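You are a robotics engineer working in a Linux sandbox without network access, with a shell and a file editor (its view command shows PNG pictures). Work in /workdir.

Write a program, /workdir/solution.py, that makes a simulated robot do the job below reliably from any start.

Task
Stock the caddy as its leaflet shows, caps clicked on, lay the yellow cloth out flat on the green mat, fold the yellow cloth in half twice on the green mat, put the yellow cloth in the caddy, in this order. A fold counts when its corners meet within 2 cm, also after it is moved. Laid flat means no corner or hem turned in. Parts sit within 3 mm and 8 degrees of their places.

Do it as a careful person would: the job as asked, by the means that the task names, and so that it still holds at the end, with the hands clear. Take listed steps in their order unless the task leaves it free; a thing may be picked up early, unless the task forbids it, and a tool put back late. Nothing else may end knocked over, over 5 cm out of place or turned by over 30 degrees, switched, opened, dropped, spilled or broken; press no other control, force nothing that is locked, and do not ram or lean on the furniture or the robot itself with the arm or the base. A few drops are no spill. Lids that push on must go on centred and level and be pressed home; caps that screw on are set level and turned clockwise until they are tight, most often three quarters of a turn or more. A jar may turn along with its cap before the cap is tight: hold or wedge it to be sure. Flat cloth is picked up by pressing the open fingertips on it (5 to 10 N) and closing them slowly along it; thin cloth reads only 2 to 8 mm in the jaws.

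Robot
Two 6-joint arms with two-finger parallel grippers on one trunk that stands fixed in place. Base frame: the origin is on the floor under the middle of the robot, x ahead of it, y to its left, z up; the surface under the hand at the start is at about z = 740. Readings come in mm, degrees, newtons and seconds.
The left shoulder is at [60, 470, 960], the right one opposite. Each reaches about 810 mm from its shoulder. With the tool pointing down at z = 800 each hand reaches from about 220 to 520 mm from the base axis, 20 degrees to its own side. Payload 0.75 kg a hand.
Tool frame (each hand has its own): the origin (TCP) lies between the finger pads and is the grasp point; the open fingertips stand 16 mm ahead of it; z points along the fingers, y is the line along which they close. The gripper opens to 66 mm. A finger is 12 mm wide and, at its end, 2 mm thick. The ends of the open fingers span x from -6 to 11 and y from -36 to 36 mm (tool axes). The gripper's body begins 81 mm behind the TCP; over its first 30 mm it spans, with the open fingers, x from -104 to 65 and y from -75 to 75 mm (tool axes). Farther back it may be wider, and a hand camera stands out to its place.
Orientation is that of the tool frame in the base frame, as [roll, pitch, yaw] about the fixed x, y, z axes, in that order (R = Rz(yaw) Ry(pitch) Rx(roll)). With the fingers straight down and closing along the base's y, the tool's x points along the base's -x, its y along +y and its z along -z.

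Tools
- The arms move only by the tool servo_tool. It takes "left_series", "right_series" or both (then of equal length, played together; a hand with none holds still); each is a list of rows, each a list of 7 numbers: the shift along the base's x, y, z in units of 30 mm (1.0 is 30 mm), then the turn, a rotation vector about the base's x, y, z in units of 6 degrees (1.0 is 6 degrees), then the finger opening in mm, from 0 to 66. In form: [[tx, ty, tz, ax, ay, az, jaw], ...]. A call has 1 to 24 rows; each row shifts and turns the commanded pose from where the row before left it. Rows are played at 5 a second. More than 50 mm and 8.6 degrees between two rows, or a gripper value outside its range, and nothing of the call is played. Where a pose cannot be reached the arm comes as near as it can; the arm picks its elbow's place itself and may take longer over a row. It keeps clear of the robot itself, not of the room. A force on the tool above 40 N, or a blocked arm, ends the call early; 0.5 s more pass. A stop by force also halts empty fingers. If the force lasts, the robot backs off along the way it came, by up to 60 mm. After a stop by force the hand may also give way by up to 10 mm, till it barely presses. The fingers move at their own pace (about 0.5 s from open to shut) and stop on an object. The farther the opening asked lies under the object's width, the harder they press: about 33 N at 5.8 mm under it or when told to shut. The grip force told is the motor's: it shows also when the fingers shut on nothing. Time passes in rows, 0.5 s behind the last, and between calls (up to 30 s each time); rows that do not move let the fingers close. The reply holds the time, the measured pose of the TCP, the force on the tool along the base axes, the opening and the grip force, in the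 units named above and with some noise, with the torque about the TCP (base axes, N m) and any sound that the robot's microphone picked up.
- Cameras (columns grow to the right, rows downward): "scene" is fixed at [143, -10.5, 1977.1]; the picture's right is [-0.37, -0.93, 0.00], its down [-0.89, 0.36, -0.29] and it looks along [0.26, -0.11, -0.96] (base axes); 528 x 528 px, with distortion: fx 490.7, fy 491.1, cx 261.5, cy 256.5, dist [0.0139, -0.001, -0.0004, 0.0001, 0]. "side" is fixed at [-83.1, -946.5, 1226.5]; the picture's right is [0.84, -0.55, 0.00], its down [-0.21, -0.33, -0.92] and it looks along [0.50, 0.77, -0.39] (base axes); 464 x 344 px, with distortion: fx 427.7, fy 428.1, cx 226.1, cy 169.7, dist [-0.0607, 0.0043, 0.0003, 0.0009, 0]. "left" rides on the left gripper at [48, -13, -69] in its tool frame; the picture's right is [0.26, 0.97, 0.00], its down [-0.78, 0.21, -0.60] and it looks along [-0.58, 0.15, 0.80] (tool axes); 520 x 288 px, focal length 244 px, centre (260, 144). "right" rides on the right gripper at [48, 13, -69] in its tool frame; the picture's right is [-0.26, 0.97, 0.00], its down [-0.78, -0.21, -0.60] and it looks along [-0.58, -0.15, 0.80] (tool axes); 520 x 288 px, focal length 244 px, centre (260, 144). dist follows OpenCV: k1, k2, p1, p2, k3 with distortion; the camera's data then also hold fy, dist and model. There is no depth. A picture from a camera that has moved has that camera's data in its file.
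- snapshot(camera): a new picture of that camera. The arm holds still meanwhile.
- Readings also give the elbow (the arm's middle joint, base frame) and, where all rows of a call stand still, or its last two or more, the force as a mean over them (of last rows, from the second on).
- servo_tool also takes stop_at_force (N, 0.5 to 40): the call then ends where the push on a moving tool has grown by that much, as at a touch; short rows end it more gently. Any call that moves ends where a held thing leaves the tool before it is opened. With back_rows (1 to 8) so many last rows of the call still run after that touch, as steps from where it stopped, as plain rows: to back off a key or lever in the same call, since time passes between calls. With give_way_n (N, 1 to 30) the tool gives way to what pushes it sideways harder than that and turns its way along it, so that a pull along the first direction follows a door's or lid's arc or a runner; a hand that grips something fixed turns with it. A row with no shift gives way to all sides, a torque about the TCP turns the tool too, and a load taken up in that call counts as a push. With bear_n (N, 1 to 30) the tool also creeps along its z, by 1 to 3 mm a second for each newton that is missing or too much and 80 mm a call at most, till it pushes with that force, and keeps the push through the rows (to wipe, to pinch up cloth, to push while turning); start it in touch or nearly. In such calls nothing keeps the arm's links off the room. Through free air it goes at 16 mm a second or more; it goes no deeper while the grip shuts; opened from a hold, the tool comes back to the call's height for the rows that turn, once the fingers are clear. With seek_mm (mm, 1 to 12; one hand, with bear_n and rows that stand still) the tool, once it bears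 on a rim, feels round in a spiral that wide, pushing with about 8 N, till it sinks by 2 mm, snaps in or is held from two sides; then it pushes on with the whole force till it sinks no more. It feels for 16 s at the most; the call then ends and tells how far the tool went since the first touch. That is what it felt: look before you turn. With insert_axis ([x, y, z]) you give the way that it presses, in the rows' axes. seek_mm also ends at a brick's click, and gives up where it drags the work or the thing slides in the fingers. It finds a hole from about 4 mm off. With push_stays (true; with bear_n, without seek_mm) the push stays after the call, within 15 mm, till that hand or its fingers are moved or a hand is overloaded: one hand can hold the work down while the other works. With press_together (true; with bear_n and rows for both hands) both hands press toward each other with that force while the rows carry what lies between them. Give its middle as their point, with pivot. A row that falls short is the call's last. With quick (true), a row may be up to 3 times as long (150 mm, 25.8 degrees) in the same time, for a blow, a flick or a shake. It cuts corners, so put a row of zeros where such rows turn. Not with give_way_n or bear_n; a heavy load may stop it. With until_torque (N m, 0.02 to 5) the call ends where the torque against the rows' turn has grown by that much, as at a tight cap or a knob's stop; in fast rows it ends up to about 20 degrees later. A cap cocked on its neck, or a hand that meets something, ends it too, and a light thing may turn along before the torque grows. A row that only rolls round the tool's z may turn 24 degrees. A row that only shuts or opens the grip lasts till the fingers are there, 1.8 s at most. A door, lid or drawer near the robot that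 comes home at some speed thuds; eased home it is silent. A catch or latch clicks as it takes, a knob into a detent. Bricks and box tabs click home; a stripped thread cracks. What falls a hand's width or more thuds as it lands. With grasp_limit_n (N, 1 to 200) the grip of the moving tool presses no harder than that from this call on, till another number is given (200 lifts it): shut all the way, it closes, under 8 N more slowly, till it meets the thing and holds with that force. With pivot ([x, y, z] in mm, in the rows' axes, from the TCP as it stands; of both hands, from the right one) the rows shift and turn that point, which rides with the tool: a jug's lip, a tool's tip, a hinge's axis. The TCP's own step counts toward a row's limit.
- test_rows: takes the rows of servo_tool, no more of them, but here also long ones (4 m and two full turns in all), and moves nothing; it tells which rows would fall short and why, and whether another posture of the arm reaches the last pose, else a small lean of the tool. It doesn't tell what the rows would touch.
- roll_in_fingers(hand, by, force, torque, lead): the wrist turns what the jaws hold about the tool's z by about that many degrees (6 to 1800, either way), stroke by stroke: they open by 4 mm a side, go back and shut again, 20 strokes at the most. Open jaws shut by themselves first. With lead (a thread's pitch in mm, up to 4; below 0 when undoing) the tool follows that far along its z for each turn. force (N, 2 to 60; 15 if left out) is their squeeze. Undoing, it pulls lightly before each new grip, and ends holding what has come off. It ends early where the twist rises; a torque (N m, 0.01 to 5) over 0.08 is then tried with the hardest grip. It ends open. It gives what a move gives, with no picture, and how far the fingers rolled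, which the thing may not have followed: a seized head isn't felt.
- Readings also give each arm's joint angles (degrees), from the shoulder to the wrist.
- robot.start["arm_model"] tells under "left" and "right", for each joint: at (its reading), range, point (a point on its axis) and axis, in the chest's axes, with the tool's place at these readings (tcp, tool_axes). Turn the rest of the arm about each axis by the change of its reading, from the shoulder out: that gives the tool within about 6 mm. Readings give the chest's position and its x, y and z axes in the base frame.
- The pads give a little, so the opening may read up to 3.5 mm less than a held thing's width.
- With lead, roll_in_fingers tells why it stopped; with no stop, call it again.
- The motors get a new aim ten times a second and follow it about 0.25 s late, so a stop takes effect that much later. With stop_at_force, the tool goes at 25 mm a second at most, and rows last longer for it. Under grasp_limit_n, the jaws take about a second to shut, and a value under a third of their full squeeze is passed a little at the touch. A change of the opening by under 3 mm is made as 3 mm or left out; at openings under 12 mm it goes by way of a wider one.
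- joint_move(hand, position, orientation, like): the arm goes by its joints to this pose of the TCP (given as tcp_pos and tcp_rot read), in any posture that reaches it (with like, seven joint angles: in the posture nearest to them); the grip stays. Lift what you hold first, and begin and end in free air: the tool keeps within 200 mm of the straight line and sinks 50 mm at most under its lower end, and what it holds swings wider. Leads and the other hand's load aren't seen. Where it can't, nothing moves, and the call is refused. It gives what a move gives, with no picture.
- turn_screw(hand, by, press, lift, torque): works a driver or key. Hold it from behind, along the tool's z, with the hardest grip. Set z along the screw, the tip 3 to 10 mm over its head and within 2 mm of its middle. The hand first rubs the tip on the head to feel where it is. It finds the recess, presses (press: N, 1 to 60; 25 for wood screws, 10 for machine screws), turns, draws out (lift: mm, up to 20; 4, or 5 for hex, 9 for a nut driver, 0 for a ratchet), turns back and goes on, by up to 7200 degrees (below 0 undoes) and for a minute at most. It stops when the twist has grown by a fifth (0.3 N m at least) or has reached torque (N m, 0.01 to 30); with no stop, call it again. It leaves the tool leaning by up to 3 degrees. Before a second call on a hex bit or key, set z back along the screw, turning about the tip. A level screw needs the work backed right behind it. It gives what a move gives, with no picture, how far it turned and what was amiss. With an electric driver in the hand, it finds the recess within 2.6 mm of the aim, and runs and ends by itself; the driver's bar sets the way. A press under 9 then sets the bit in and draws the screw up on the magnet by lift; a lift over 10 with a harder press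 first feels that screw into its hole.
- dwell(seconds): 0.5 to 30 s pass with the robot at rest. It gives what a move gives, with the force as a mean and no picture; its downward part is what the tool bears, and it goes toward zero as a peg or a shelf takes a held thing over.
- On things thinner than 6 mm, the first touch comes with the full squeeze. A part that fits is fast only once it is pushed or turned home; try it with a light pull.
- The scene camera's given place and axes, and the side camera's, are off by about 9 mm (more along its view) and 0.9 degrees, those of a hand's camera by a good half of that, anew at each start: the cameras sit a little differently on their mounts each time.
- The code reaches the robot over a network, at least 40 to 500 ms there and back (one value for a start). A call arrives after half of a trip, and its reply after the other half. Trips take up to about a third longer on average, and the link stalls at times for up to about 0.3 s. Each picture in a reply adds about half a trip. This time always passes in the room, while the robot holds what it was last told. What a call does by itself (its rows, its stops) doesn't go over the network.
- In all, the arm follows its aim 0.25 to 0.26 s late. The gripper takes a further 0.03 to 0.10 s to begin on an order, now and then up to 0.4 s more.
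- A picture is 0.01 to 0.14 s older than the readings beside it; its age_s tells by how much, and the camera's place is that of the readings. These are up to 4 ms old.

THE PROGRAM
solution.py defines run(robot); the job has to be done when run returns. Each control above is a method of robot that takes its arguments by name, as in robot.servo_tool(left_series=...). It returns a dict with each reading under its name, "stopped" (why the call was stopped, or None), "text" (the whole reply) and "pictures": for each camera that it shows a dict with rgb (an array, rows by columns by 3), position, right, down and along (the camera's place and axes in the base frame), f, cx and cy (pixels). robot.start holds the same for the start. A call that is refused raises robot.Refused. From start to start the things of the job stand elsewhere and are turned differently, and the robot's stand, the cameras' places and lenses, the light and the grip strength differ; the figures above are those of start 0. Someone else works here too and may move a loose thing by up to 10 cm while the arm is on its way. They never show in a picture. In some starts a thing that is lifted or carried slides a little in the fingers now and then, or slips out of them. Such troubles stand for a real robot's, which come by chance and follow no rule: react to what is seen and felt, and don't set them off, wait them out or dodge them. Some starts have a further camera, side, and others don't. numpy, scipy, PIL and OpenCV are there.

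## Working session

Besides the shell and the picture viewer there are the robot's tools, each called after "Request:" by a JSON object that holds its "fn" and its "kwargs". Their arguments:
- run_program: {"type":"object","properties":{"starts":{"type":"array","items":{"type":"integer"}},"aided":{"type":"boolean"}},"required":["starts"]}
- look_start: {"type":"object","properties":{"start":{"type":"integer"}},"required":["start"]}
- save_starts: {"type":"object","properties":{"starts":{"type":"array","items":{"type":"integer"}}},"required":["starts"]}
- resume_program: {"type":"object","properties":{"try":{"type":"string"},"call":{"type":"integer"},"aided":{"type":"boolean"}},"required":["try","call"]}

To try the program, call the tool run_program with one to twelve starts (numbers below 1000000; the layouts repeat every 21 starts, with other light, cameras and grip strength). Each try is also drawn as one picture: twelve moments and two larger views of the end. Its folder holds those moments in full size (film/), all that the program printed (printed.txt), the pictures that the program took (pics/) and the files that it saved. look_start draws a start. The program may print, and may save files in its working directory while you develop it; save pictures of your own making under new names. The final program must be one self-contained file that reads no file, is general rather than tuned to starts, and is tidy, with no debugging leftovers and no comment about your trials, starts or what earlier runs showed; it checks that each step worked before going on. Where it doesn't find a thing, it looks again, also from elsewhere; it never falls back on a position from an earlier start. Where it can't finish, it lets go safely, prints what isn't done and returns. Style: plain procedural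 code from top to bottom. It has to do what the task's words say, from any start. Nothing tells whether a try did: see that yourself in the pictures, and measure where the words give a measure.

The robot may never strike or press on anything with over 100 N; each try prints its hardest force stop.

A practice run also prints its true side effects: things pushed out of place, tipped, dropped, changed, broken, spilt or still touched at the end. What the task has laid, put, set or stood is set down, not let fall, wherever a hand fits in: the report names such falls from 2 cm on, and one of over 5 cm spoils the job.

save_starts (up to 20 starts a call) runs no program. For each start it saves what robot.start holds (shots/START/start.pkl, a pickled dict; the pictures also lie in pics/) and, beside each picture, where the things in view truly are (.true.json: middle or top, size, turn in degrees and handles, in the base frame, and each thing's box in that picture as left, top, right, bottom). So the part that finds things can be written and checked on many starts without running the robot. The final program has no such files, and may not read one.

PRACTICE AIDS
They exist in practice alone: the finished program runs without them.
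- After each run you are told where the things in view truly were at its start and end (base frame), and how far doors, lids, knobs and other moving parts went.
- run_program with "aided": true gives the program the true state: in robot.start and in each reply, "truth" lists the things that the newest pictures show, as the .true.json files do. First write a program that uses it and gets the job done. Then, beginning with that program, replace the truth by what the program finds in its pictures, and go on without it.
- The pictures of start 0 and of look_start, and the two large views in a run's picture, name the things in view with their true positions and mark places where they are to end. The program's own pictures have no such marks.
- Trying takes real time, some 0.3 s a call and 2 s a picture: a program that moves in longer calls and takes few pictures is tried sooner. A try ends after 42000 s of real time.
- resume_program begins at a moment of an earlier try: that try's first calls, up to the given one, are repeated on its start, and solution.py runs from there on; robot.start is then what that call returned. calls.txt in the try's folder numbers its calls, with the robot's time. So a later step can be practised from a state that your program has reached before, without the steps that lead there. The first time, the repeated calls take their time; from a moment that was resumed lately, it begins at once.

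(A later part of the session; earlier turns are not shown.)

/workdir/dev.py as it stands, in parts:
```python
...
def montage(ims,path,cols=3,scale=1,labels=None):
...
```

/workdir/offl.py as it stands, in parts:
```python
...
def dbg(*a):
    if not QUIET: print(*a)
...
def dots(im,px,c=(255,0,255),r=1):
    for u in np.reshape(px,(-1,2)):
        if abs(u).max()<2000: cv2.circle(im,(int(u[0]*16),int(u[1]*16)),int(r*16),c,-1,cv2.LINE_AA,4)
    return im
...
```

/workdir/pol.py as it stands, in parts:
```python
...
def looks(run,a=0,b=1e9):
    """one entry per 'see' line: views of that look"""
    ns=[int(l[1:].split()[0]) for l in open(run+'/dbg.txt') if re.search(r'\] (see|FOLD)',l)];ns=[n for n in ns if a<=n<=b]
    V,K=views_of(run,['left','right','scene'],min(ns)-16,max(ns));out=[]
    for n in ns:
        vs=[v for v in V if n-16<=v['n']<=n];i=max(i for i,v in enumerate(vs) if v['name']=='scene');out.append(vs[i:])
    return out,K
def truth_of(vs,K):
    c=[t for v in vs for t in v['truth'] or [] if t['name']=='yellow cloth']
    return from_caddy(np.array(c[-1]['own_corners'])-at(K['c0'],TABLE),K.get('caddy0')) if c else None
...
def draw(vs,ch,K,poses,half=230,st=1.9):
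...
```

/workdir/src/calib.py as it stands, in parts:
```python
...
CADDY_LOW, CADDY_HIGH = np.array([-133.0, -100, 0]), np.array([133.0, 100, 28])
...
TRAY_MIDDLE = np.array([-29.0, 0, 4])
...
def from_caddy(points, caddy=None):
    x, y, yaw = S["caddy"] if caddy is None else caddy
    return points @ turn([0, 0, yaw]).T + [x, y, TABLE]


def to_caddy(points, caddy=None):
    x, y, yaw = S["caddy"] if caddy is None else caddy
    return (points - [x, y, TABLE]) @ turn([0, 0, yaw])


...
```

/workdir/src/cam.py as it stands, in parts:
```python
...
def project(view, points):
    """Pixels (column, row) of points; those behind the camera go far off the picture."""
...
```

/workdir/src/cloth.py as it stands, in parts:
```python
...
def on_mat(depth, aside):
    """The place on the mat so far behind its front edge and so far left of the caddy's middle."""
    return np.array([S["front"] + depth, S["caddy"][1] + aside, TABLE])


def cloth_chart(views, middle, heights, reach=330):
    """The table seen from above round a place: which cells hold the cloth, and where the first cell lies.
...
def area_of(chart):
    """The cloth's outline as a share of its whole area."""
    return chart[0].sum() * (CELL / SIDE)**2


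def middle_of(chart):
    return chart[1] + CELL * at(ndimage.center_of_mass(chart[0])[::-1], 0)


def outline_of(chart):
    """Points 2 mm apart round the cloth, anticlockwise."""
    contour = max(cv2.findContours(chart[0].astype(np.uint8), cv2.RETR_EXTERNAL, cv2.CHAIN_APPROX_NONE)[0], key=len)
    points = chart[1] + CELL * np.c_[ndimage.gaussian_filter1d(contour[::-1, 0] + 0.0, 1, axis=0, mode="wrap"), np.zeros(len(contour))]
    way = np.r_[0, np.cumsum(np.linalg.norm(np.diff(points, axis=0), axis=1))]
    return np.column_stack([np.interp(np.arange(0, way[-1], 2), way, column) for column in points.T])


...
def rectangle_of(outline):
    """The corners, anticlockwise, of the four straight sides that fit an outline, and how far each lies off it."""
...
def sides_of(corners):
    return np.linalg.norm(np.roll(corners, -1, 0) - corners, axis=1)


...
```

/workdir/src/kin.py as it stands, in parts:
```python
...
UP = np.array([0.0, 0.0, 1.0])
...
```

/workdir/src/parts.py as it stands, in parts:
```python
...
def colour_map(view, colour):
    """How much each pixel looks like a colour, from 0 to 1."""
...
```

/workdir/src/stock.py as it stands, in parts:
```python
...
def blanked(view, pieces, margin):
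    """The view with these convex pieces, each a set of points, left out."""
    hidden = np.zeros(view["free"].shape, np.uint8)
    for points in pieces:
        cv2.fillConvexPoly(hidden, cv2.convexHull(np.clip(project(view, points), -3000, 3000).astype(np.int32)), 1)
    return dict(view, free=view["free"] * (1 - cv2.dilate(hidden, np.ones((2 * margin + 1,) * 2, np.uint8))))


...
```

```bash
cd /workdir && cat kc.py nf.py pol.py offl.py; grep -n "see \|grips" runs/038_start19/dbg.txt | cut -c1-200 | tail -22
```

```text
# kc.py RUN:START:from:to:corner ... : hand-camera close-ups of one true corner
from offl import *
import sys,os
ims=[];lab=[]
for spec in sys.argv[1:]:
    r,st,a,b,k=spec.split(':');V,K=views_of(f'runs/{r}_start{st}',['left','right'],int(a),int(b));got=[]
    for v in V:
        c=[t for t in v['truth'] or [] if t['name']=='yellow cloth']
        if not c: continue
        q=from_caddy(np.array(c[0]['own_corners'])-at(K['c0'],TABLE),K.get('caddy0'))[int(k)];d=(q-v['t'])@v['R'][:,2];u=project(v,q)
        if d<50 or not(15<u[0]<505 and 15<u[1]<273) or not v['free'][int(u[1]),int(u[0])]: continue
        s=-110/(55*v['f'][0]/d);M=np.array([[s,0,110-u[0]*s],[0,s,110-u[1]*s]]);im=cv2.warpAffine(v['rgb'],M,(220,220),flags=cv2.INTER_CUBIC);dots(im,(110,110),(255,0,0),1.5)
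        got.append((d,v['n'],im,f"{st} n{v['n']} {d:.0f}"))
    got=sorted(sorted(got,key=lambda g:g[0])[:int(os.environ.get('N',7))],key=lambda g:g[1])
    ims+=[g[2] for g in got];lab+=[g[3] for g in got]
montage(ims,'v/a.jpg',cols=7,labels=lab)
# nf.py RUN:START:from:to ... : orthophotos of looks, larger
from pol import *
import offl;offl.QUIET=True
ims=[];lab=[]
for spec in sys.argv[1:]:
    r,st,a,b=spec.split(':');run=f'runs/{r}_start{st}';L=[l for l in open(run+'/dbg.txt') if '] see' in l]
    t=lambda l:int(l[1:].split()[0]);ns=[int(l[1:].split()[0]) for l in L if int(a)<=t(l)<=int(b)]
    sets,K=looks(run,min(ns),max(ns))
    for vs in sets:
        m,ch=charts(vs);ims.append(draw(vs,ch,K,used(run,vs[-1]['n']),190,1.45));lab.append(f"{st}/{vs[-1]['n']}")
montage(ims,'v/a.jpg',cols=int(os.environ.get('COLS',6)),labels=lab)
# pol.py RUN START[:from:to]... : run the grip choice offline on logged looks -> v/a.jpg
from offl import *
import sys,time,re,ast
def looks(run,a=0,b=1e9):
    """one entry per 'see' line: views of that look"""
    ns=[int(l[1:].split()[0]) for l in open(run+'/dbg.txt') if re.search(r'\] (see|FOLD)',l)];ns=[n for n in ns if a<=n<=b]
    V,K=views_of(run,['left','right','scene'],min(ns)-16,max(ns));out=[]
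    for n in ns:
        vs=[v for v in V if n-16<=v['n']<=n];i=max(i for i,v in enumerate(vs) if v['name']=='scene');out.append(vs[i:])
    return out,K
def truth_of(vs,K):
    c=[t for v in vs for t in v['truth'] or [] if t['name']=='yellow cloth']
    return from_caddy(np.array(c[-1]['own_corners'])-at(K['c0'],TABLE),K.get('caddy0')) if c else None
def charts(vs):
    m=middle_of(cloth_chart(vs,on_mat(250,270),(10,),520));ch=cloth_chart(vs,m,FLAT)
    return m,ch if area_of(ch)>0.78 else cloth_chart(vs,m,HEAPED)
def draw(vs,ch,K,poses,half=230,st=1.9):
    v=vs[-2];m=middle_of(ch);s=np.arange(-half,half,st);X,Y=np.meshgrid(m[0]-s,m[1]-s,indexing='ij')
    im=cv2.remap(v['rgb'],project(v,np.dstack([X,Y,np.full_like(X,746)])).astype(np.float32),None,cv2.INTER_CUBIC)
    g=im.astype(np.float32);L=g[...,0];y=(g[...,0]>g[...,2]*1.5)&(g[...,0]>g[...,1])
    if y.sum()>100:
        lo,hi=np.percentile(L[y],(1,99.5));g[y]=(np.clip((L[y]-lo)/(hi-lo+1e-3),0,1)[:,None]*0.7+0.3)*[255,225,90]
    im=np.ascontiguousarray(g.astype(np.uint8))
    f=lambda p:np.stack([m[1]-p[...,1]+half,m[0]-p[...,0]+half],-1)/st
    o=outline_of(ch);dots(im,f(o[::3]),(255,255,255),.5)
    for i,c in tips_of(o): u=f(o[i]);cv2.putText(im,'%d'%c,(int(u[0]),int(u[1])),0,.33,(0,255,255),1)
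    c=truth_of(vs,K)
    if c is not None:
        for i,q in enumerate(c): u=f(q);dots(im,u,(0,0,0),2.5);cv2.putText(im,'ABCD'[i],(int(u[0])-11,int(u[1])-3),0,.4,(0,0,0),1)
    for h,(p,R) in (poses or {}).items(): dots(im,f(np.array([p+R@[5,y,16] for y in(-23,23)])),(255,0,0) if h=='left' else (0,80,255),2.5)
    return im
def used(run,n):
    for l in open(run+'/dbg.txt'):
        if int(l[1:].split()[0])>=n and ' grips ' in l:
            if int(l[1:].split()[0])>n+1: return {}
            return {h:tip_pose(at([float(x),float(y)],TABLE),float(az),0) for h,x,y,az in re.findall(r"'(left|right)', array\(\[ *([-\d.]+), +([-\d.]+) *\]\), (-?\d+)",l)}
if __name__=='__main__':
    ims=[];lab=[];import offl;offl.QUIET=True
    for spec in sys.argv[2:]:
        st,*ab=map(int,spec.split(':'));run=f'runs/{sys.argv[1]}_start{st}';sets,K=looks(run,*ab)
        for vs in sets:
            m,ch=charts(vs);poses=used(run,vs[-1]['n'])
            if os.environ.get('NEW'): b=best_pair(ch,[]);poses=b and b[0]
            ims.append(draw(vs,ch,K,poses));lab.append(f"{st}/{vs[-1]['n']}")
    montage(ims,'v/a.jpg',cols=int(os.environ.get('COLS',7)),labels=lab)
# offline helpers: load the source modules without a robot
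from dev import *
import os
def dbg(*a):
    if not QUIET: print(*a)
QUIET=False
for m in ('kin','cam','motion','calib','survey','parts','stock','cloth','fold','main'):
    if os.path.exists(f'/workdir/src/{m}.py'): exec(open(f'/workdir/src/{m}.py').read())
class FakeRobot:
    Refused=RuntimeError
    def __init__(s,start): s.start=start
    def snapshot(s,camera): return {'pictures':{camera:s.pic}}
def view_of(p):
    S['reading']=p['read'];S['robot'].pic=p
    v=look(p['cam']);v['n']=p['n'];v['truth']=p.get('truth');return v
def fresh(run):
    L=load(run);begin(FakeRobot(L[0][3]));return L
def dots(im,px,c=(255,0,255),r=1):
    for u in np.reshape(px,(-1,2)):
        if abs(u).max()<2000: cv2.circle(im,(int(u[0]*16),int(u[1]*16)),int(r*16),c,-1,cv2.LINE_AA,4)
    return im
def views_of(run,cams=None,a=0,b=1e9):
    L=fresh(run);st=[]
    with open(run+'/state.pkl','rb') as f:
        while True:
            try: st.append(pickle.load(f))
            except EOFError: break
    rb=S['robot'];S.update(st[-1][1][0]);S['robot']=rb
    return [view_of(p) for p in pics(run,cams) if a<=p['n']<=b and p['read'] is not None],st[-1][1][1]
2:[23 38s] see 0 [[469, -36, 741], [450, -104, 776], [627, -156, 741], [536, -13, 767]] 0.23 806.0 [66.0, 65.8] 
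4:[23 38s]   grips [('left', array([469., -32.]), -65)]
8:[42 81s] see 1 [[365, 287, 741], [344, 128, 741], [380, 27, 741], [452, 142, 741]] 0.35 781.0 [66.0, 65.8] 
11:[42 81s]   grips [('left', array([377., 278.]), -80), ('right', array([395.,  84.]), 106)]
16:[71 132s] see 2 [[295, 156, 741], [451, 42, 741], [340, -223, 741], [410, -50, 754]] 0.52 768.0 [66.0, 65.5] 
19:[71 132s]   grips [('left', array([409.,  40.]), -108), ('right', array([ 312., -193.]), 71)]
25:[102 199s] see 3 [[389, 162, 741], [588, 129, 743], [600, -157, 741], [632, 28, 756]] 0.48 771.0 [66.0, 66.0] 
28:[102 199s]   grips [('left', array([576., 122.]), -91), ('right', array([420., 133.]), 47)]
32:[124 241s] see 4 [[251, -104, 743], [340, 61, 741], [560, 90, 741], [515, -85, 754]] 0.68 769.0 [66.0, 66.0] 
35:[124 241s]   grips [('left', array([524.,  75.]), -97), ('right', array([ 502., -118.]), 80)]
39:[147 283s] see 5 [[338, -101, 752], [354, 105, 741], [615, 88, 741], [591, -116, 775]] 0.76 775.0 [66.0, 66.0] 
42:[159 303s] see 6 [[289, -128, 754], [302, 109, 741], [592, 103, 741], [562, -85, 753]] 0.81 759.0 [65.7, 65.8] 
45:[159 303s]   grips [('left', array([336.,  96.]), -86), ('right', array([ 320., -116.]), 145)]
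49:[181 345s] see 7 [[264, -156, 754], [295, 92, 741], [542, 94, 741], [514, -92, 753]] 0.75 775.0 [65.5, 65.8] 
52:[193 364s] see 8 [[294, -137, 746], [291, 103, 741], [585, 95, 741], [553, -88, 754]] 0.82 773.0 [65.7, 66.0] 
55:[193 364s]   grips [('left', array([550.,  76.]), -81), ('right', array([ 537., -121.]), 93)]
59:[214 404s] see 9 [[344, -104, 747], [353, 109, 741], [612, 95, 741], [613, -93, 763]] 0.77 765.0 [66.0, 66.0] 
62:[226 424s] see 10 [[295, -126, 757], [305, 112, 741], [593, 107, 741], [572, -78, 753]] 0.82 758.0 [66.0, 66.0] 
65:[226 424s]   grips [('left', array([340., 101.]), -85), ('right', array([ 339., -125.]), 98)]
69:[247 464s] see 11 [[268, -134, 748], [291, 96, 741], [537, 82, 741], [501, -96, 753]] 0.72 781.0 [65.5, 65.8] 
72:[247 464s]   grips [('left', array([503.,  71.]), -99), ('right', array([304.,  63.]), 8)]
80:[272 508s] see 12 [[339, 10, 748], [442, 90, 741], [354, 80, 742], [514, 84, 741]] 0.3 786.0 [65.5, 66.0] 
```

```bash
cd /workdir && python3 nf.py 038:19:120:250 038:7:56:160 038:10:160:252 >/dev/null 2>&1; ls -la v/a.jpg
```

```text
-rw-r--r-- 1 agent agent 399883 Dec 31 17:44 v/a.jpg
```

View /workdir/v/a.jpg

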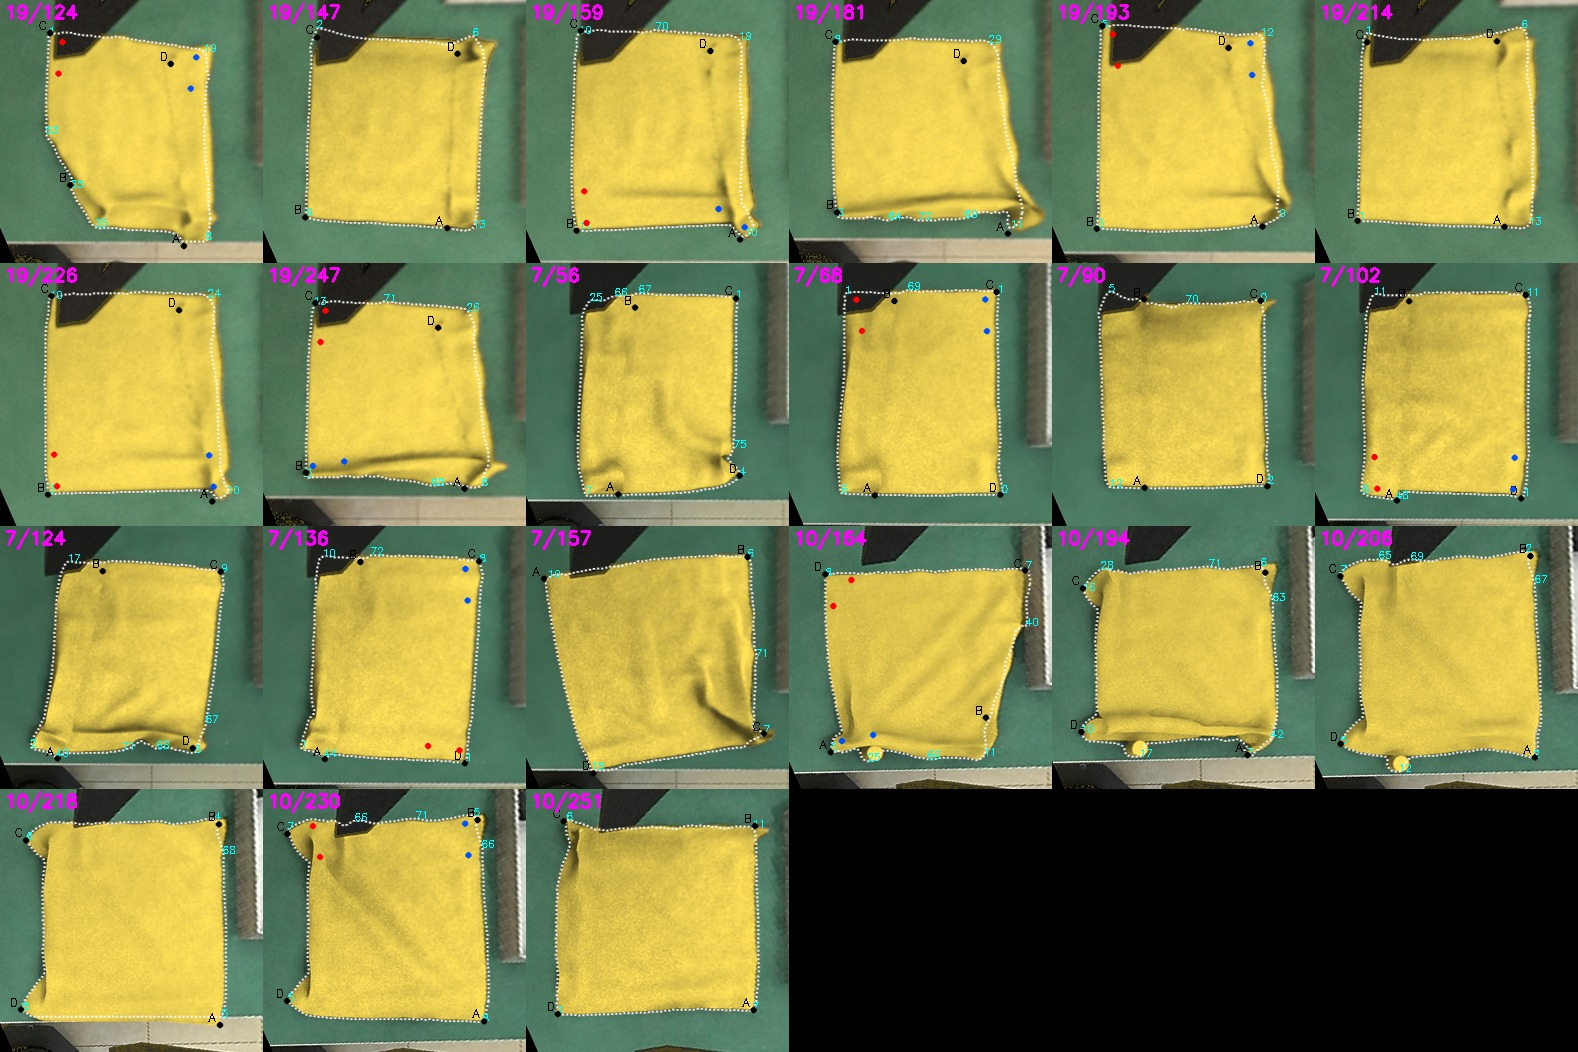

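```bash
cd /workdir && cat src/cam.py | sed -n 1,96p; grep -n "def colour_map" -A32 src/*.py | cut -d- -f3- | head -60; ls runs | tail -14
```

```text
# ---------------------------------------------------------------- cameras and outlines

def project(view, points):
    """Pixels (column, row) of points; those behind the camera go far off the picture."""
    c = (points - view["t"]) @ view["R"]
    depth = c[..., 2:]
    xy = np.where(depth > 5, c[..., :2] / np.maximum(depth, 5), 50.0)
    r2 = np.minimum((xy**2).sum(-1, keepdims=True), 1.5)
    return xy * (1 + view["k"][0] * r2 + view["k"][1] * r2**2) * view["f"] + view["centre"]


def rays(view, pixels):
    seen = (np.asarray(pixels, float) - view["centre"]) / view["f"]
    xy = seen
    for _ in range(4):
        r2 = (xy**2).sum(-1, keepdims=True)
        xy = seen / (1 + view["k"][0] * r2 + view["k"][1] * r2**2)
    d = np.concatenate([xy, np.ones_like(xy[..., :1])], -1) @ view["R"].T
    return d / np.linalg.norm(d, axis=-1, keepdims=True)


def on_plane(view, pixels, z):
    d = rays(view, pixels)
    return view["t"] + d * (z - view["t"][2]) / np.minimum(d[..., 2:], -1e-3)


def sample(image, pixels, outside=0.0, order=1):
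    return ndimage.map_coordinates(image, [pixels[..., 1], pixels[..., 0]], order=order, cval=outside)


def raw_view(name, picture):
    """A picture with its camera as the robot reports it."""
    u, _, v = np.linalg.svd(np.array([picture["right"], picture["down"], picture["along"]], float).T)
    return {"name": name, "rgb": picture["rgb"], "R": u @ v, "t": np.array(picture["position"], float),
            "f": np.array([picture["f"], picture.get("fy", picture["f"])], float),
            "centre": np.array([picture["cx"], picture["cy"]]) - 0.5, "k": list(picture.get("dist", [0, 0]))[:2],
            "free": np.ones(picture["rgb"].shape[:2], np.float32)}


def nudged(view, x):
    """The view with its camera turned (x[:3]) and shifted (x[3:6]) in its own axes."""
    return dict(view, R=view["R"] @ turn(x[:3]), t=view["t"] + view["R"] @ x[3:6])


def line_samples(a, b, outward, step):
    """Rows of (point, tangent, outward direction) along a straight edge."""
    count = max(2, int(np.linalg.norm(b - a) / step))
    points = a + ((np.arange(count) + 0.5) / count)[:, None] * (b - a)
    return np.c_[points, np.tile(np.r_[unit(b - a), outward], (count, 1))]


def box_outline(low, high, eye, step):
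    """Samples of those edges of an upright box that form its outline seen from `eye`."""
    ends, out = np.array([low, high], float), []
    for along in range(3):
        i, j = (along + 1) % 3, (along + 2) % 3
        for si in (0, 1):
            for sj in (0, 1):
                if ((eye[i] > ends[si, i]) == si) == ((eye[j] > ends[sj, j]) == sj):
                    continue
                a, outward = ends[0].copy(), np.zeros(3)
                a[i], a[j] = ends[si, i], ends[sj, j]
                outward[i], outward[j] = 2 * si - 1, 2 * sj - 1
                b = a.copy()
                b[along] = ends[1, along]
                out.append(line_samples(a, b, outward, step))
    return np.vstack(out)


def find_edges(view, image, samples, radius, least):
    """Searches across each sample for the place where `image` rises outwards.

    Returns the pixels found, the outline's normals and which samples found an edge."""
    points = samples[:, :3]
    start = project(view, points)
    along = project(view, points + 0.5 * samples[:, 3:6]) - start
    along /= np.maximum(np.linalg.norm(along, axis=1, keepdims=True), 1e-9)
    normal = along[:, ::-1] * [1, -1]
    normal *= np.sign(((project(view, points + 0.5 * samples[:, 6:9]) - start) * normal).sum(1))[:, None]
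    steps = np.arange(-radius - 1, radius + 1.01, 0.5)
    line = start[:, None] + steps[:, None] * normal[:, None]
    profile = sum(sample(image, line + k * along[:, None], np.nan) for k in (-1, 0, 1)) / 3
    free = sample(view["free"], line, order=0)
    rise = np.nan_to_num(profile[:, 2:] - profile[:, :-2]) * free[:, 1:-1]
    steps = steps[1:-1]
    row = np.arange(len(points))
    best = np.clip((rise * np.exp(-0.7 * (steps / radius)**2)).argmax(1), 1, len(steps) - 2)
    before, peak, after = rise[row, best - 1], rise[row, best], rise[row, best + 1]
    offset = steps[best] + 0.5 * np.clip(0.5 * (before - after) / np.minimum(before - 2 * peak + after, -1e-6), -1, 1)
    found = (peak > least) & (free[:, len(steps) // 2 + 1] > 0) & (peak >= before) & (peak >= after)
    return start + offset[:, None] * normal, normal, found


def edge_errors(view, points, pixels, normals):
    return ((project(view, points) - pixels) * normals).sum(1)

src/parts.py:19:def colour_map(view, colour):
    """How much each pixel looks like a colour, from 0 to 1."""
    maps = view.setdefault("maps", {})
    if colour not in maps:
        hue, sat, val = hue_sat_val(view)
        level = mat_brightness(view)
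        if colour == "mat":
            maps[colour] = mat_colour(view) * (1 - colour_map(view, "green"))
        elif colour == "any":
            maps[colour] = 1 - colour_map(view, "mat")
        elif colour == "pale":
            maps[colour] = ramp(sat, 0.3 + 0.12 * hue_near(hue, 80, 45), 0.2) * ramp(val, 0.5 * level, 0.7 * level)
        elif colour == "dark":
            maps[colour] = ramp(val, 0.75 * level, 0.55 * level) * ramp(sat, 0.55, 0.4)
        else:
            middle, width, least = HUES[colour]
            dim = 0.35 * level if colour == "cloth" else 0.08
            maps[colour] = hue_near(hue, middle, width) * ramp(sat, least - 0.08, least + 0.08) * ramp(val, dim, 1.6 * dim)
    return maps[colour]


def height_of(name):
    return PROFILES[name][-1][0]


def section(name, z):
    """Radius and colour at a height."""
    heights, radii, colours = zip(*PROFILES[name])
    return np.interp(z, heights, radii), colours[np.searchsorted(heights, z, "right") - 1]


def rings(name, step=4.0):
    """Points on a part's surface in its own frame, ring above ring."""
038_start5
038_start7
038_start9
039_start13
040_start13
041_start13
042_start13
043_start13
044_start13
045_start13
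046_start13
047_start13
048_start13
049_start13
```

```bash
cd /workdir && cat > t43.py <<'EOF'
# in-caddy views of the pad with true corners
from pol import *
import offl;offl.QUIET=True
ims=[];lab=[]
for spec in sys.argv[1:]:
    run='runs/'+spec
    ns=[int(l[1:].split()[0]) for l in open(run+'/dbg.txt') if re.search(r'\] FOLD2',l)][-1:]
    sets,K=looks(run,ns[0],ns[0]); vs=sets[0]
    c=truth_of(vs,K); m=from_caddy(TRAY_MIDDLE)
    for v in [vs[0]]+vs[1:][-2:]:
        s=np.arange(-150,150,1.15);X,Y=np.meshgrid(m[0]-s,m[1]-s,indexing='ij')
        im=cv2.remap(v['rgb'],project(v,np.dstack([X,Y,np.full_like(X,752)])).astype(np.float32),None,cv2.INTER_CUBIC)
        f=lambda p:np.stack([m[1]-p[...,1]+150,m[0]-p[...,0]+150],-1)/1.15
        dots(im,f(c),(255,0,0),2)
        ims.append(im);lab.append(f"{spec[4:]} {v['name']}")
        print(spec,v['name'],(v['t']-m).round())
montage(ims,'v/a.jpg',cols=6,labels=lab)
EOF
python3 t43.py 038_start0 038_start2 038_start5 038_start7 038_start13 038_start14 048_start13 049_start13 2>&1 | tail -24
```

```text
038_start0 scene [-323.  303. 1241.]
038_start0 left [-149.  343.  279.]
038_start0 right [-121. -258.  401.]
038_start2 scene [ 305.  147. 1235.]
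038_start2 left [-136.  286.  308.]
038_start2 right [-122. -267.  405.]
038_start5 scene [-402.  151. 1201.]
038_start5 left [-141.  346.  270.]
038_start5 right [-125. -247.  408.]
038_start7 scene [ 261.  585. 1574.]
038_start7 left [-149.  333.  271.]
038_start7 right [-128. -264.  410.]
038_start13 scene [   7. -196. 1558.]
038_start13 left [-146.  329.  278.]
038_start13 right [-123. -272.  406.]
038_start14 scene [-411.  281. 1502.]
038_start14 left [-147.  333.  269.]
038_start14 right [-125. -264.  398.]
048_start13 scene [   7. -196. 1558.]
048_start13 left [-150.  320.  321.]
048_start13 right [-133. -243.  403.]
049_start13 scene [   7. -196. 1558.]
049_start13 left [-153.  311.  321.]
049_start13 right [-131. -251.  403.]
```

View /workdir/v/a.jpg

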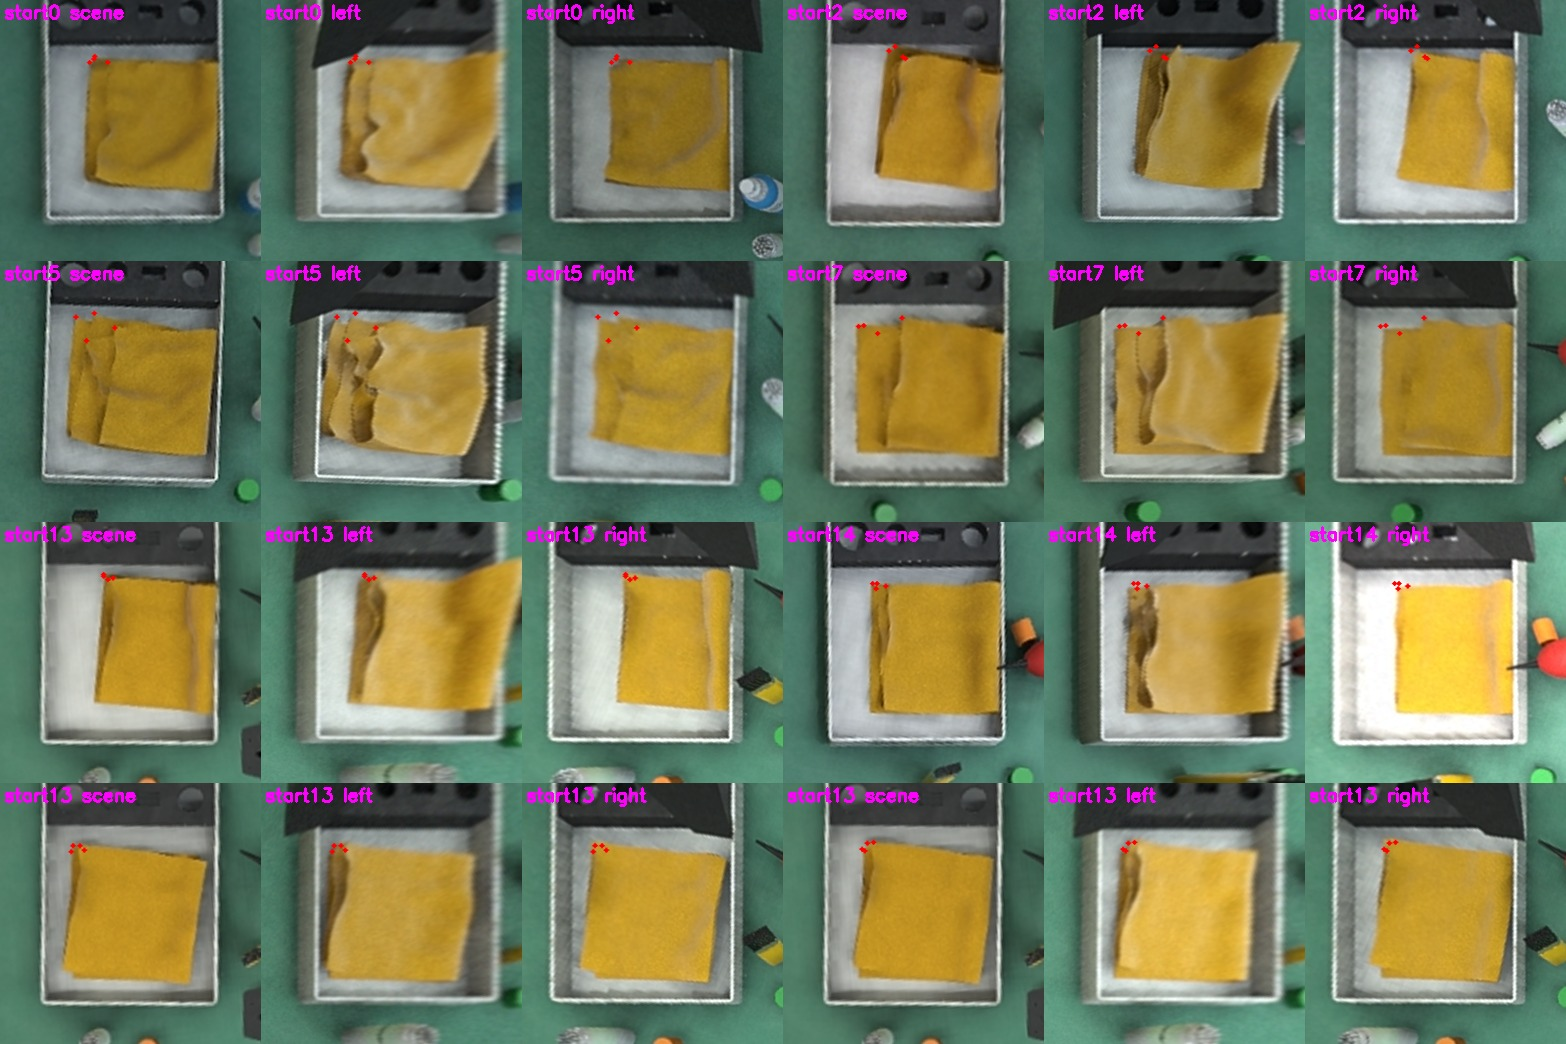

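```bash
cd /workdir && grep -n "CADDY_LOW\|CADDY_HIGH\|TRAY_MIDDLE\|RACK_LOW" src/calib.py | head; cat > t44.py <<'EOF'
from pol import *
import offl;offl.QUIET=True
def in_tray(view):
    rim = from_caddy(np.array([[x, y, 0] for x, y in ((-1, -1), (1, -1), (1, 1), (-1, 1))]) * (CADDY_HIGH - 2))
    walls = [np.array([a, b, a + CADDY_HIGH[2] * UP, b + CADDY_HIGH[2] * UP]) for a, b in zip(rim, np.roll(rim, 1, 0))]
    return dict(blanked(view, walls, 2), maps={"mat": colour_map(view, "pale")})
ims=[];lab=[]
for spec in sys.argv[1:]:
    run='runs/'+spec
    ns=[int(l[1:].split()[0]) for l in open(run+'/dbg.txt') if re.search(r'\] FOLD2',l)]
    for n in ns[-2:]:
        sets,K=looks(run,n,n); vs=sets[0]
        c=truth_of(vs,K); m=middle_of(cloth_chart(vs,on_mat(250,270),(10,),520))
        inside=abs(to_caddy(m)[1])<100
        if inside: vs=[in_tray(v) for v in vs]
        ch=cloth_chart(vs,m,(10+4*inside,)); o=outline_of(ch); co,fl=rectangle_of(o)
        spread=max(np.linalg.norm(a-b) for a in c for b in c)
        print(spec,inside,'flaw',round(fl,1),sides_of(co).round(),'area',round(area_of(ch),3),'true spread',round(spread), (to_caddy(co)-TRAY_MIDDLE)[:,:2].round().tolist() if inside else '')
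        if inside: ims.append(draw(vs,ch,K,None,130,.8));lab.append(spec)
montage(ims,'v/a.jpg',cols=4,labels=lab)
EOF
python3 t44.py 038_start0 038_start2 038_start5 038_start7 038_start13 038_start14 044_start13 045_start13 047_start13 048_start13 049_start13 2>&1 | tail -24
```

```text
32:CADDY_LOW, CADDY_HIGH = np.array([-133.0, -100, 0]), np.array([133.0, 100, 28])
33:RACK_LOW, RACK_HIGH = np.array([72.0, -97, 4]), np.array([130.0, 97, 26])
34:TRAY_MIDDLE = np.array([-29.0, 0, 4])
180:    shell, rack = box_outline(CADDY_LOW, CADDY_HIGH, eye, 6), box_outline(RACK_LOW, RACK_HIGH, eye, 4)
181:    at_rim = eye + (rack[:, :3] - eye) * ((CADDY_HIGH[2] - eye[2]) / (rack[:, 2:3] - eye[2]))
183:    rack[hidden & (rack[:, 0] > RACK_LOW[0]), 2] = CADDY_HIGH[2]
184:    rack = rack[~hidden | (rack[:, 0] > RACK_LOW[0]) & (rack[:, 5] == 0)]
038_start0 False flaw 7.0 [152. 154. 145. 146.] area 0.261 true spread 17 
038_start0 True flaw 7.7 [147. 133. 140. 138.] area 0.229 true spread 22 [[-71.0, -87.0], [77.0, -87.0], [82.0, 46.0], [-58.0, 50.0]]
038_start2 False flaw 5.6 [151. 152. 150. 154.] area 0.271 true spread 30 
038_start2 True flaw 7.5 [149. 113. 147. 132.] area 0.214 true spread 30 [[-71.0, -89.0], [78.0, -89.0], [94.0, 23.0], [-52.0, 41.0]]
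038_start5 False flaw 8.0 [153. 157. 144. 146.] area 0.264 true spread 33 
038_start5 True flaw 6.4 [144. 153. 141. 156.] area 0.258 true spread 46 [[-74.0, -88.0], [70.0, -88.0], [81.0, 65.0], [-60.0, 67.0]]
038_start7 False flaw 6.0 [153. 142. 144. 143.] area 0.248 true spread 15 
038_start7 True flaw 6.8 [151. 147. 145. 147.] area 0.256 true spread 51 [[-72.0, -86.0], [79.0, -86.0], [75.0, 61.0], [-70.0, 61.0]]
038_start13 False flaw 5.2 [151. 151. 147. 144.] area 0.259 true spread 17 
038_start13 True flaw 5.8 [150. 118. 143. 129.] area 0.214 true spread 17 [[-67.0, -88.0], [83.0, -89.0], [85.0, 30.0], [-57.0, 40.0]]
038_start14 False flaw 6.1 [150. 148. 148. 146.] area 0.257 true spread 12 
038_start14 True flaw 4.6 [149. 129. 144. 132.] area 0.227 true spread 16 [[-72.0, -87.0], [77.0, -86.0], [75.0, 43.0], [-69.0, 46.0]]
048_start13 False flaw 6.4 [148. 164. 147. 154.] area 0.274 true spread 31 
048_start13 True flaw 8.4 [147. 154. 152. 144.] area 0.261 true spread 18 [[-79.0, -65.0], [66.0, -87.0], [79.0, 66.0], [-73.0, 79.0]]
049_start13 False flaw 11.8 [153. 152. 155. 151.] area 0.274 true spread 16 
049_start13 True flaw 9.0 [147. 149. 157. 146.] area 0.262 true spread 18 [[-79.0, -77.0], [67.0, -92.0], [83.0, 56.0], [-73.0, 69.0]]
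```

View /workdir/v/a.jpg

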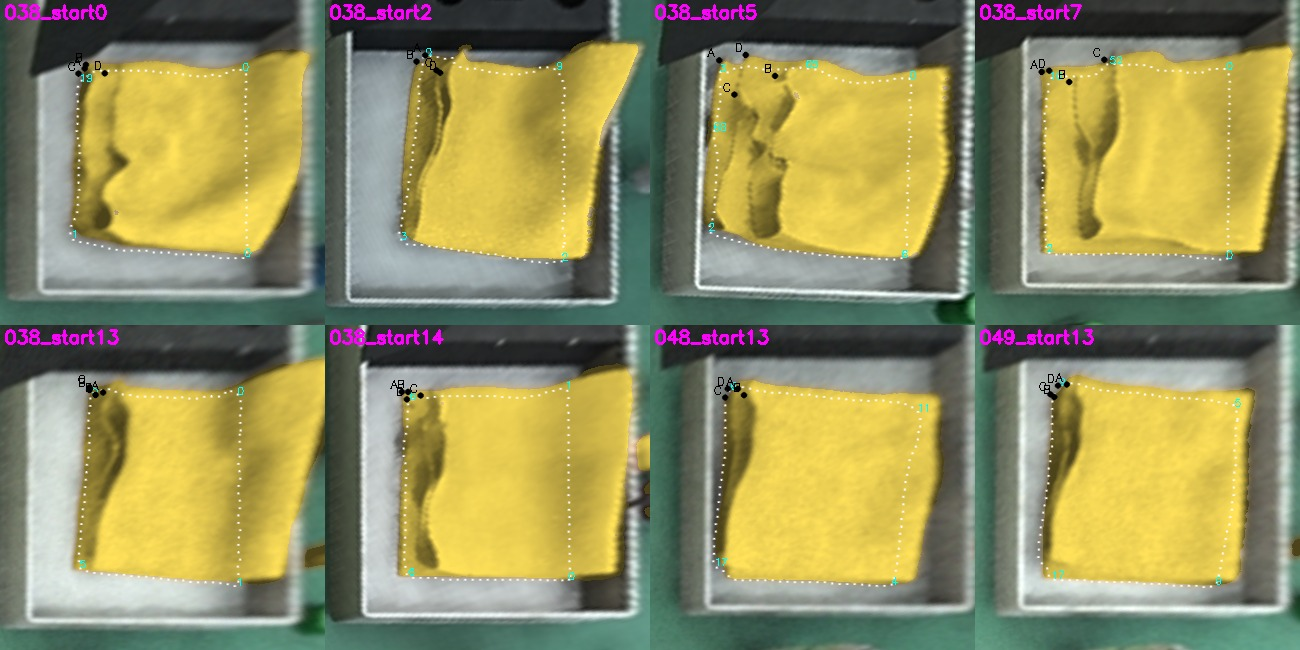

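```bash
cd /workdir && cat > t45.py <<'EOF'
import sys,re,glob,ast,numpy as np,itertools
for r in sys.argv[2:]:
  for d in sorted(glob.glob(f'runs/{r}_start*')):
    L=open(d+'/dbg.txt').read().split('\n')
    for i,l in enumerate(L):
        m=re.match(r'\[(\d+) \d+s\] (FOLD[%s]) (\[\[.*?\]\]) ([\d.]+) ([\d.]+)'%sys.argv[1],l)
        if m:
            c=np.array(ast.literal_eval(m[3]))
            if m[2]=='FOLD1':
                g=min(([c[0]-c[1],c[2]-c[3]],[c[0]-c[3],c[1]-c[2]]),key=lambda p:sum(np.linalg.norm(v) for v in p)); e=[int(np.linalg.norm(v)) for v in g]
            else: g=np.ptp(c,axis=0); e=int(max(np.linalg.norm(a-b) for a in c for b in c)),int(max(np.linalg.norm((a-b)[:2]) for a in c for b in c))
            print(d[5:],m[1],m[2],e,np.array(g).tolist(),'top',int(float(m[5])-740),' '.join(L[i+1].split('flaw')[1].split('[[')[0].split()))
EOF
python3 t45.py 1 032 038; python3 t45.py 2 038 048 049
```

```text
032_start25 497 FOLD1 [2, 6] [[0, -2, 1], [1, 6, -2]] top 13 8.7 [149. 300. 151. 300.]
032_start41 432 FOLD1 [13, 4] [[-4, -3, -12], [0, 3, -3]] top 13 6.2 [150. 295. 153. 302.]
038_start0 220 FOLD1 [2, 6] [[-2, -1, -1], [1, 2, 6]] top 14 5.0 [145. 298. 145. 301.]
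038_start1 144 FOLD1 [4, 9] [[-1, -4, 1], [2, -7, 6]] top 12 6.2 [143. 299. 148. 299.]
038_start1 165 FOLD1 [12, 15] [[9, -9, 0], [4, -14, 5]] top 23 17.7 [137. 296. 149. 289.]
038_start11 281 FOLD1 [13, 3] [[-7, -7, -9], [-1, -3, -1]] top 15 7.6 [144. 303. 151. 299.]
038_start11 301 FOLD1 [39, 2] [[16, -23, 28], [-1, -2, -1]] top 32 7.8 [152. 221. 149. 201.]
038_start13 118 FOLD1 [2, 3] [[-1, -2, 0], [-3, -2, -1]] top 11 6.5 [151. 296. 147. 300.]
038_start14 194 FOLD1 [10, 3] [[2, 10, 0], [-3, -1, -1]] top 11 4.2 [148. 298. 148. 302.]
038_start2 154 FOLD1 [6, 14] [[3, 5, 2], [4, -14, -1]] top 15 5.0 [147. 300. 149. 299.]
038_start3 199 FOLD1 [7, 20] [[2, 3, 6], [5, -10, -17]] top 18 7.1 [150. 296. 145. 299.]
038_start3 219 FOLD1 [7, 21] [[2, 3, 6], [15, -16, 1]] top 19 4.2 [156. 210. 143. 210.]
038_start5 182 FOLD1 [11, 18] [[-1, 11, 1], [14, 8, -9]] top 12 9.9 [147. 305. 150. 299.]
038_start7 202 FOLD1 [3, 3] [[2, 3, 1], [2, 3, 1]] top 11 4.9 [151. 292. 146. 297.]
038_start9 273 FOLD1 [5, 3] [[-5, 3, 0], [3, 1, 1]] top 14 7.3 [145. 300. 147. 301.]
038_start9 296 FOLD1 [5, 110] [[-5, 3, 0], [-21, 108, 6]] top 54 30.6 [142. 258. 150. 248.]
038_start0 245 FOLD2 (17, 16) [10, 16, 7] top 24 7.0 [152. 154. 145. 146.]
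038_start0 272 FOLD2 (22, 21) [7, 21, 9] top 32 9.4 [154. 153. 142. 158.]
038_start13 143 FOLD2 (17, 11) [5, 11, 14] top 20 5.2 [151. 151. 147. 144.]
038_start13 170 FOLD2 (17, 11) [6, 11, 15] top 46 9.1 [161. 137. 144. 149.]
038_start14 219 FOLD2 (11, 10) [7, 10, 5] top 20 6.1 [150. 148. 148. 146.]
038_start14 246 FOLD2 (16, 15) [6, 15, 6] top 31 45.9 [157. 175. 145. 205.]
038_start2 179 FOLD2 (29, 20) [11, 17, 26] top 27 5.6 [151. 152. 150. 154.]
038_start2 206 FOLD2 (29, 21) [14, 19, 24] top 47 14.1 [163. 140. 150. 140.]
038_start5 207 FOLD2 (32, 31) [27, 25, 6] top 28 8.0 [153. 157. 144. 146.]
038_start5 234 FOLD2 (46, 46) [31, 45, 7] top 26 11.8 [148. 178. 145. 180.]
038_start7 227 FOLD2 (15, 13) [11, 12, 8] top 18 5.9 [153. 142. 144. 142.]
038_start7 254 FOLD2 (50, 50) [18, 50, 6] top 30 6.8 [160. 170. 149. 170.]
048_start13 37 FOLD2 (31, 29) [7, 29, 14] top 18 6.3 [148. 164. 147. 154.]
048_start13 63 FOLD2 (18, 15) [7, 15, 12] top 23 9.6 [150. 175. 154. 164.]
049_start13 37 FOLD2 (16, 12) [11, 5, 11] top 20 11.8 [153. 152. 154. 152.]
049_start13 63 FOLD2 (17, 14) [10, 13, 12] top 23 10.3 [150. 154. 159. 162.]
```

```bash
cd /workdir && grep -c " rub " runs/038_start*/dbg.txt | tr '\n' ' '; echo; grep -h " rub " runs/038_start*/dbg.txt; N=4 python3 kc.py 038:3:166:186:1 038:3:166:186:3 038:0:190:207:2 038:14:165:181:1 038:2:125:141:1 038:5:153:169:2 038:11:252:268:0 >/dev/null 2>&1
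```

```text
runs/038_start0/dbg.txt:0 runs/038_start1/dbg.txt:0 runs/038_start10/dbg.txt:0 runs/038_start11/dbg.txt:0 runs/038_start13/dbg.txt:0 runs/038_start14/dbg.txt:0 runs/038_start19/dbg.txt:0 runs/038_start2/dbg.txt:1 runs/038_start3/dbg.txt:0 runs/038_start5/dbg.txt:0 runs/038_start7/dbg.txt:1 runs/038_start9/dbg.txt:1 
[121 215s]   rub [4. 7. 9. 6.] [584. 206. 740.]
[169 278s]   rub [3. 6. 5. 8.] [292. 125. 740.]
[204 323s]   rub [5. 0. 3. 8.] [289. 175. 740.]
```

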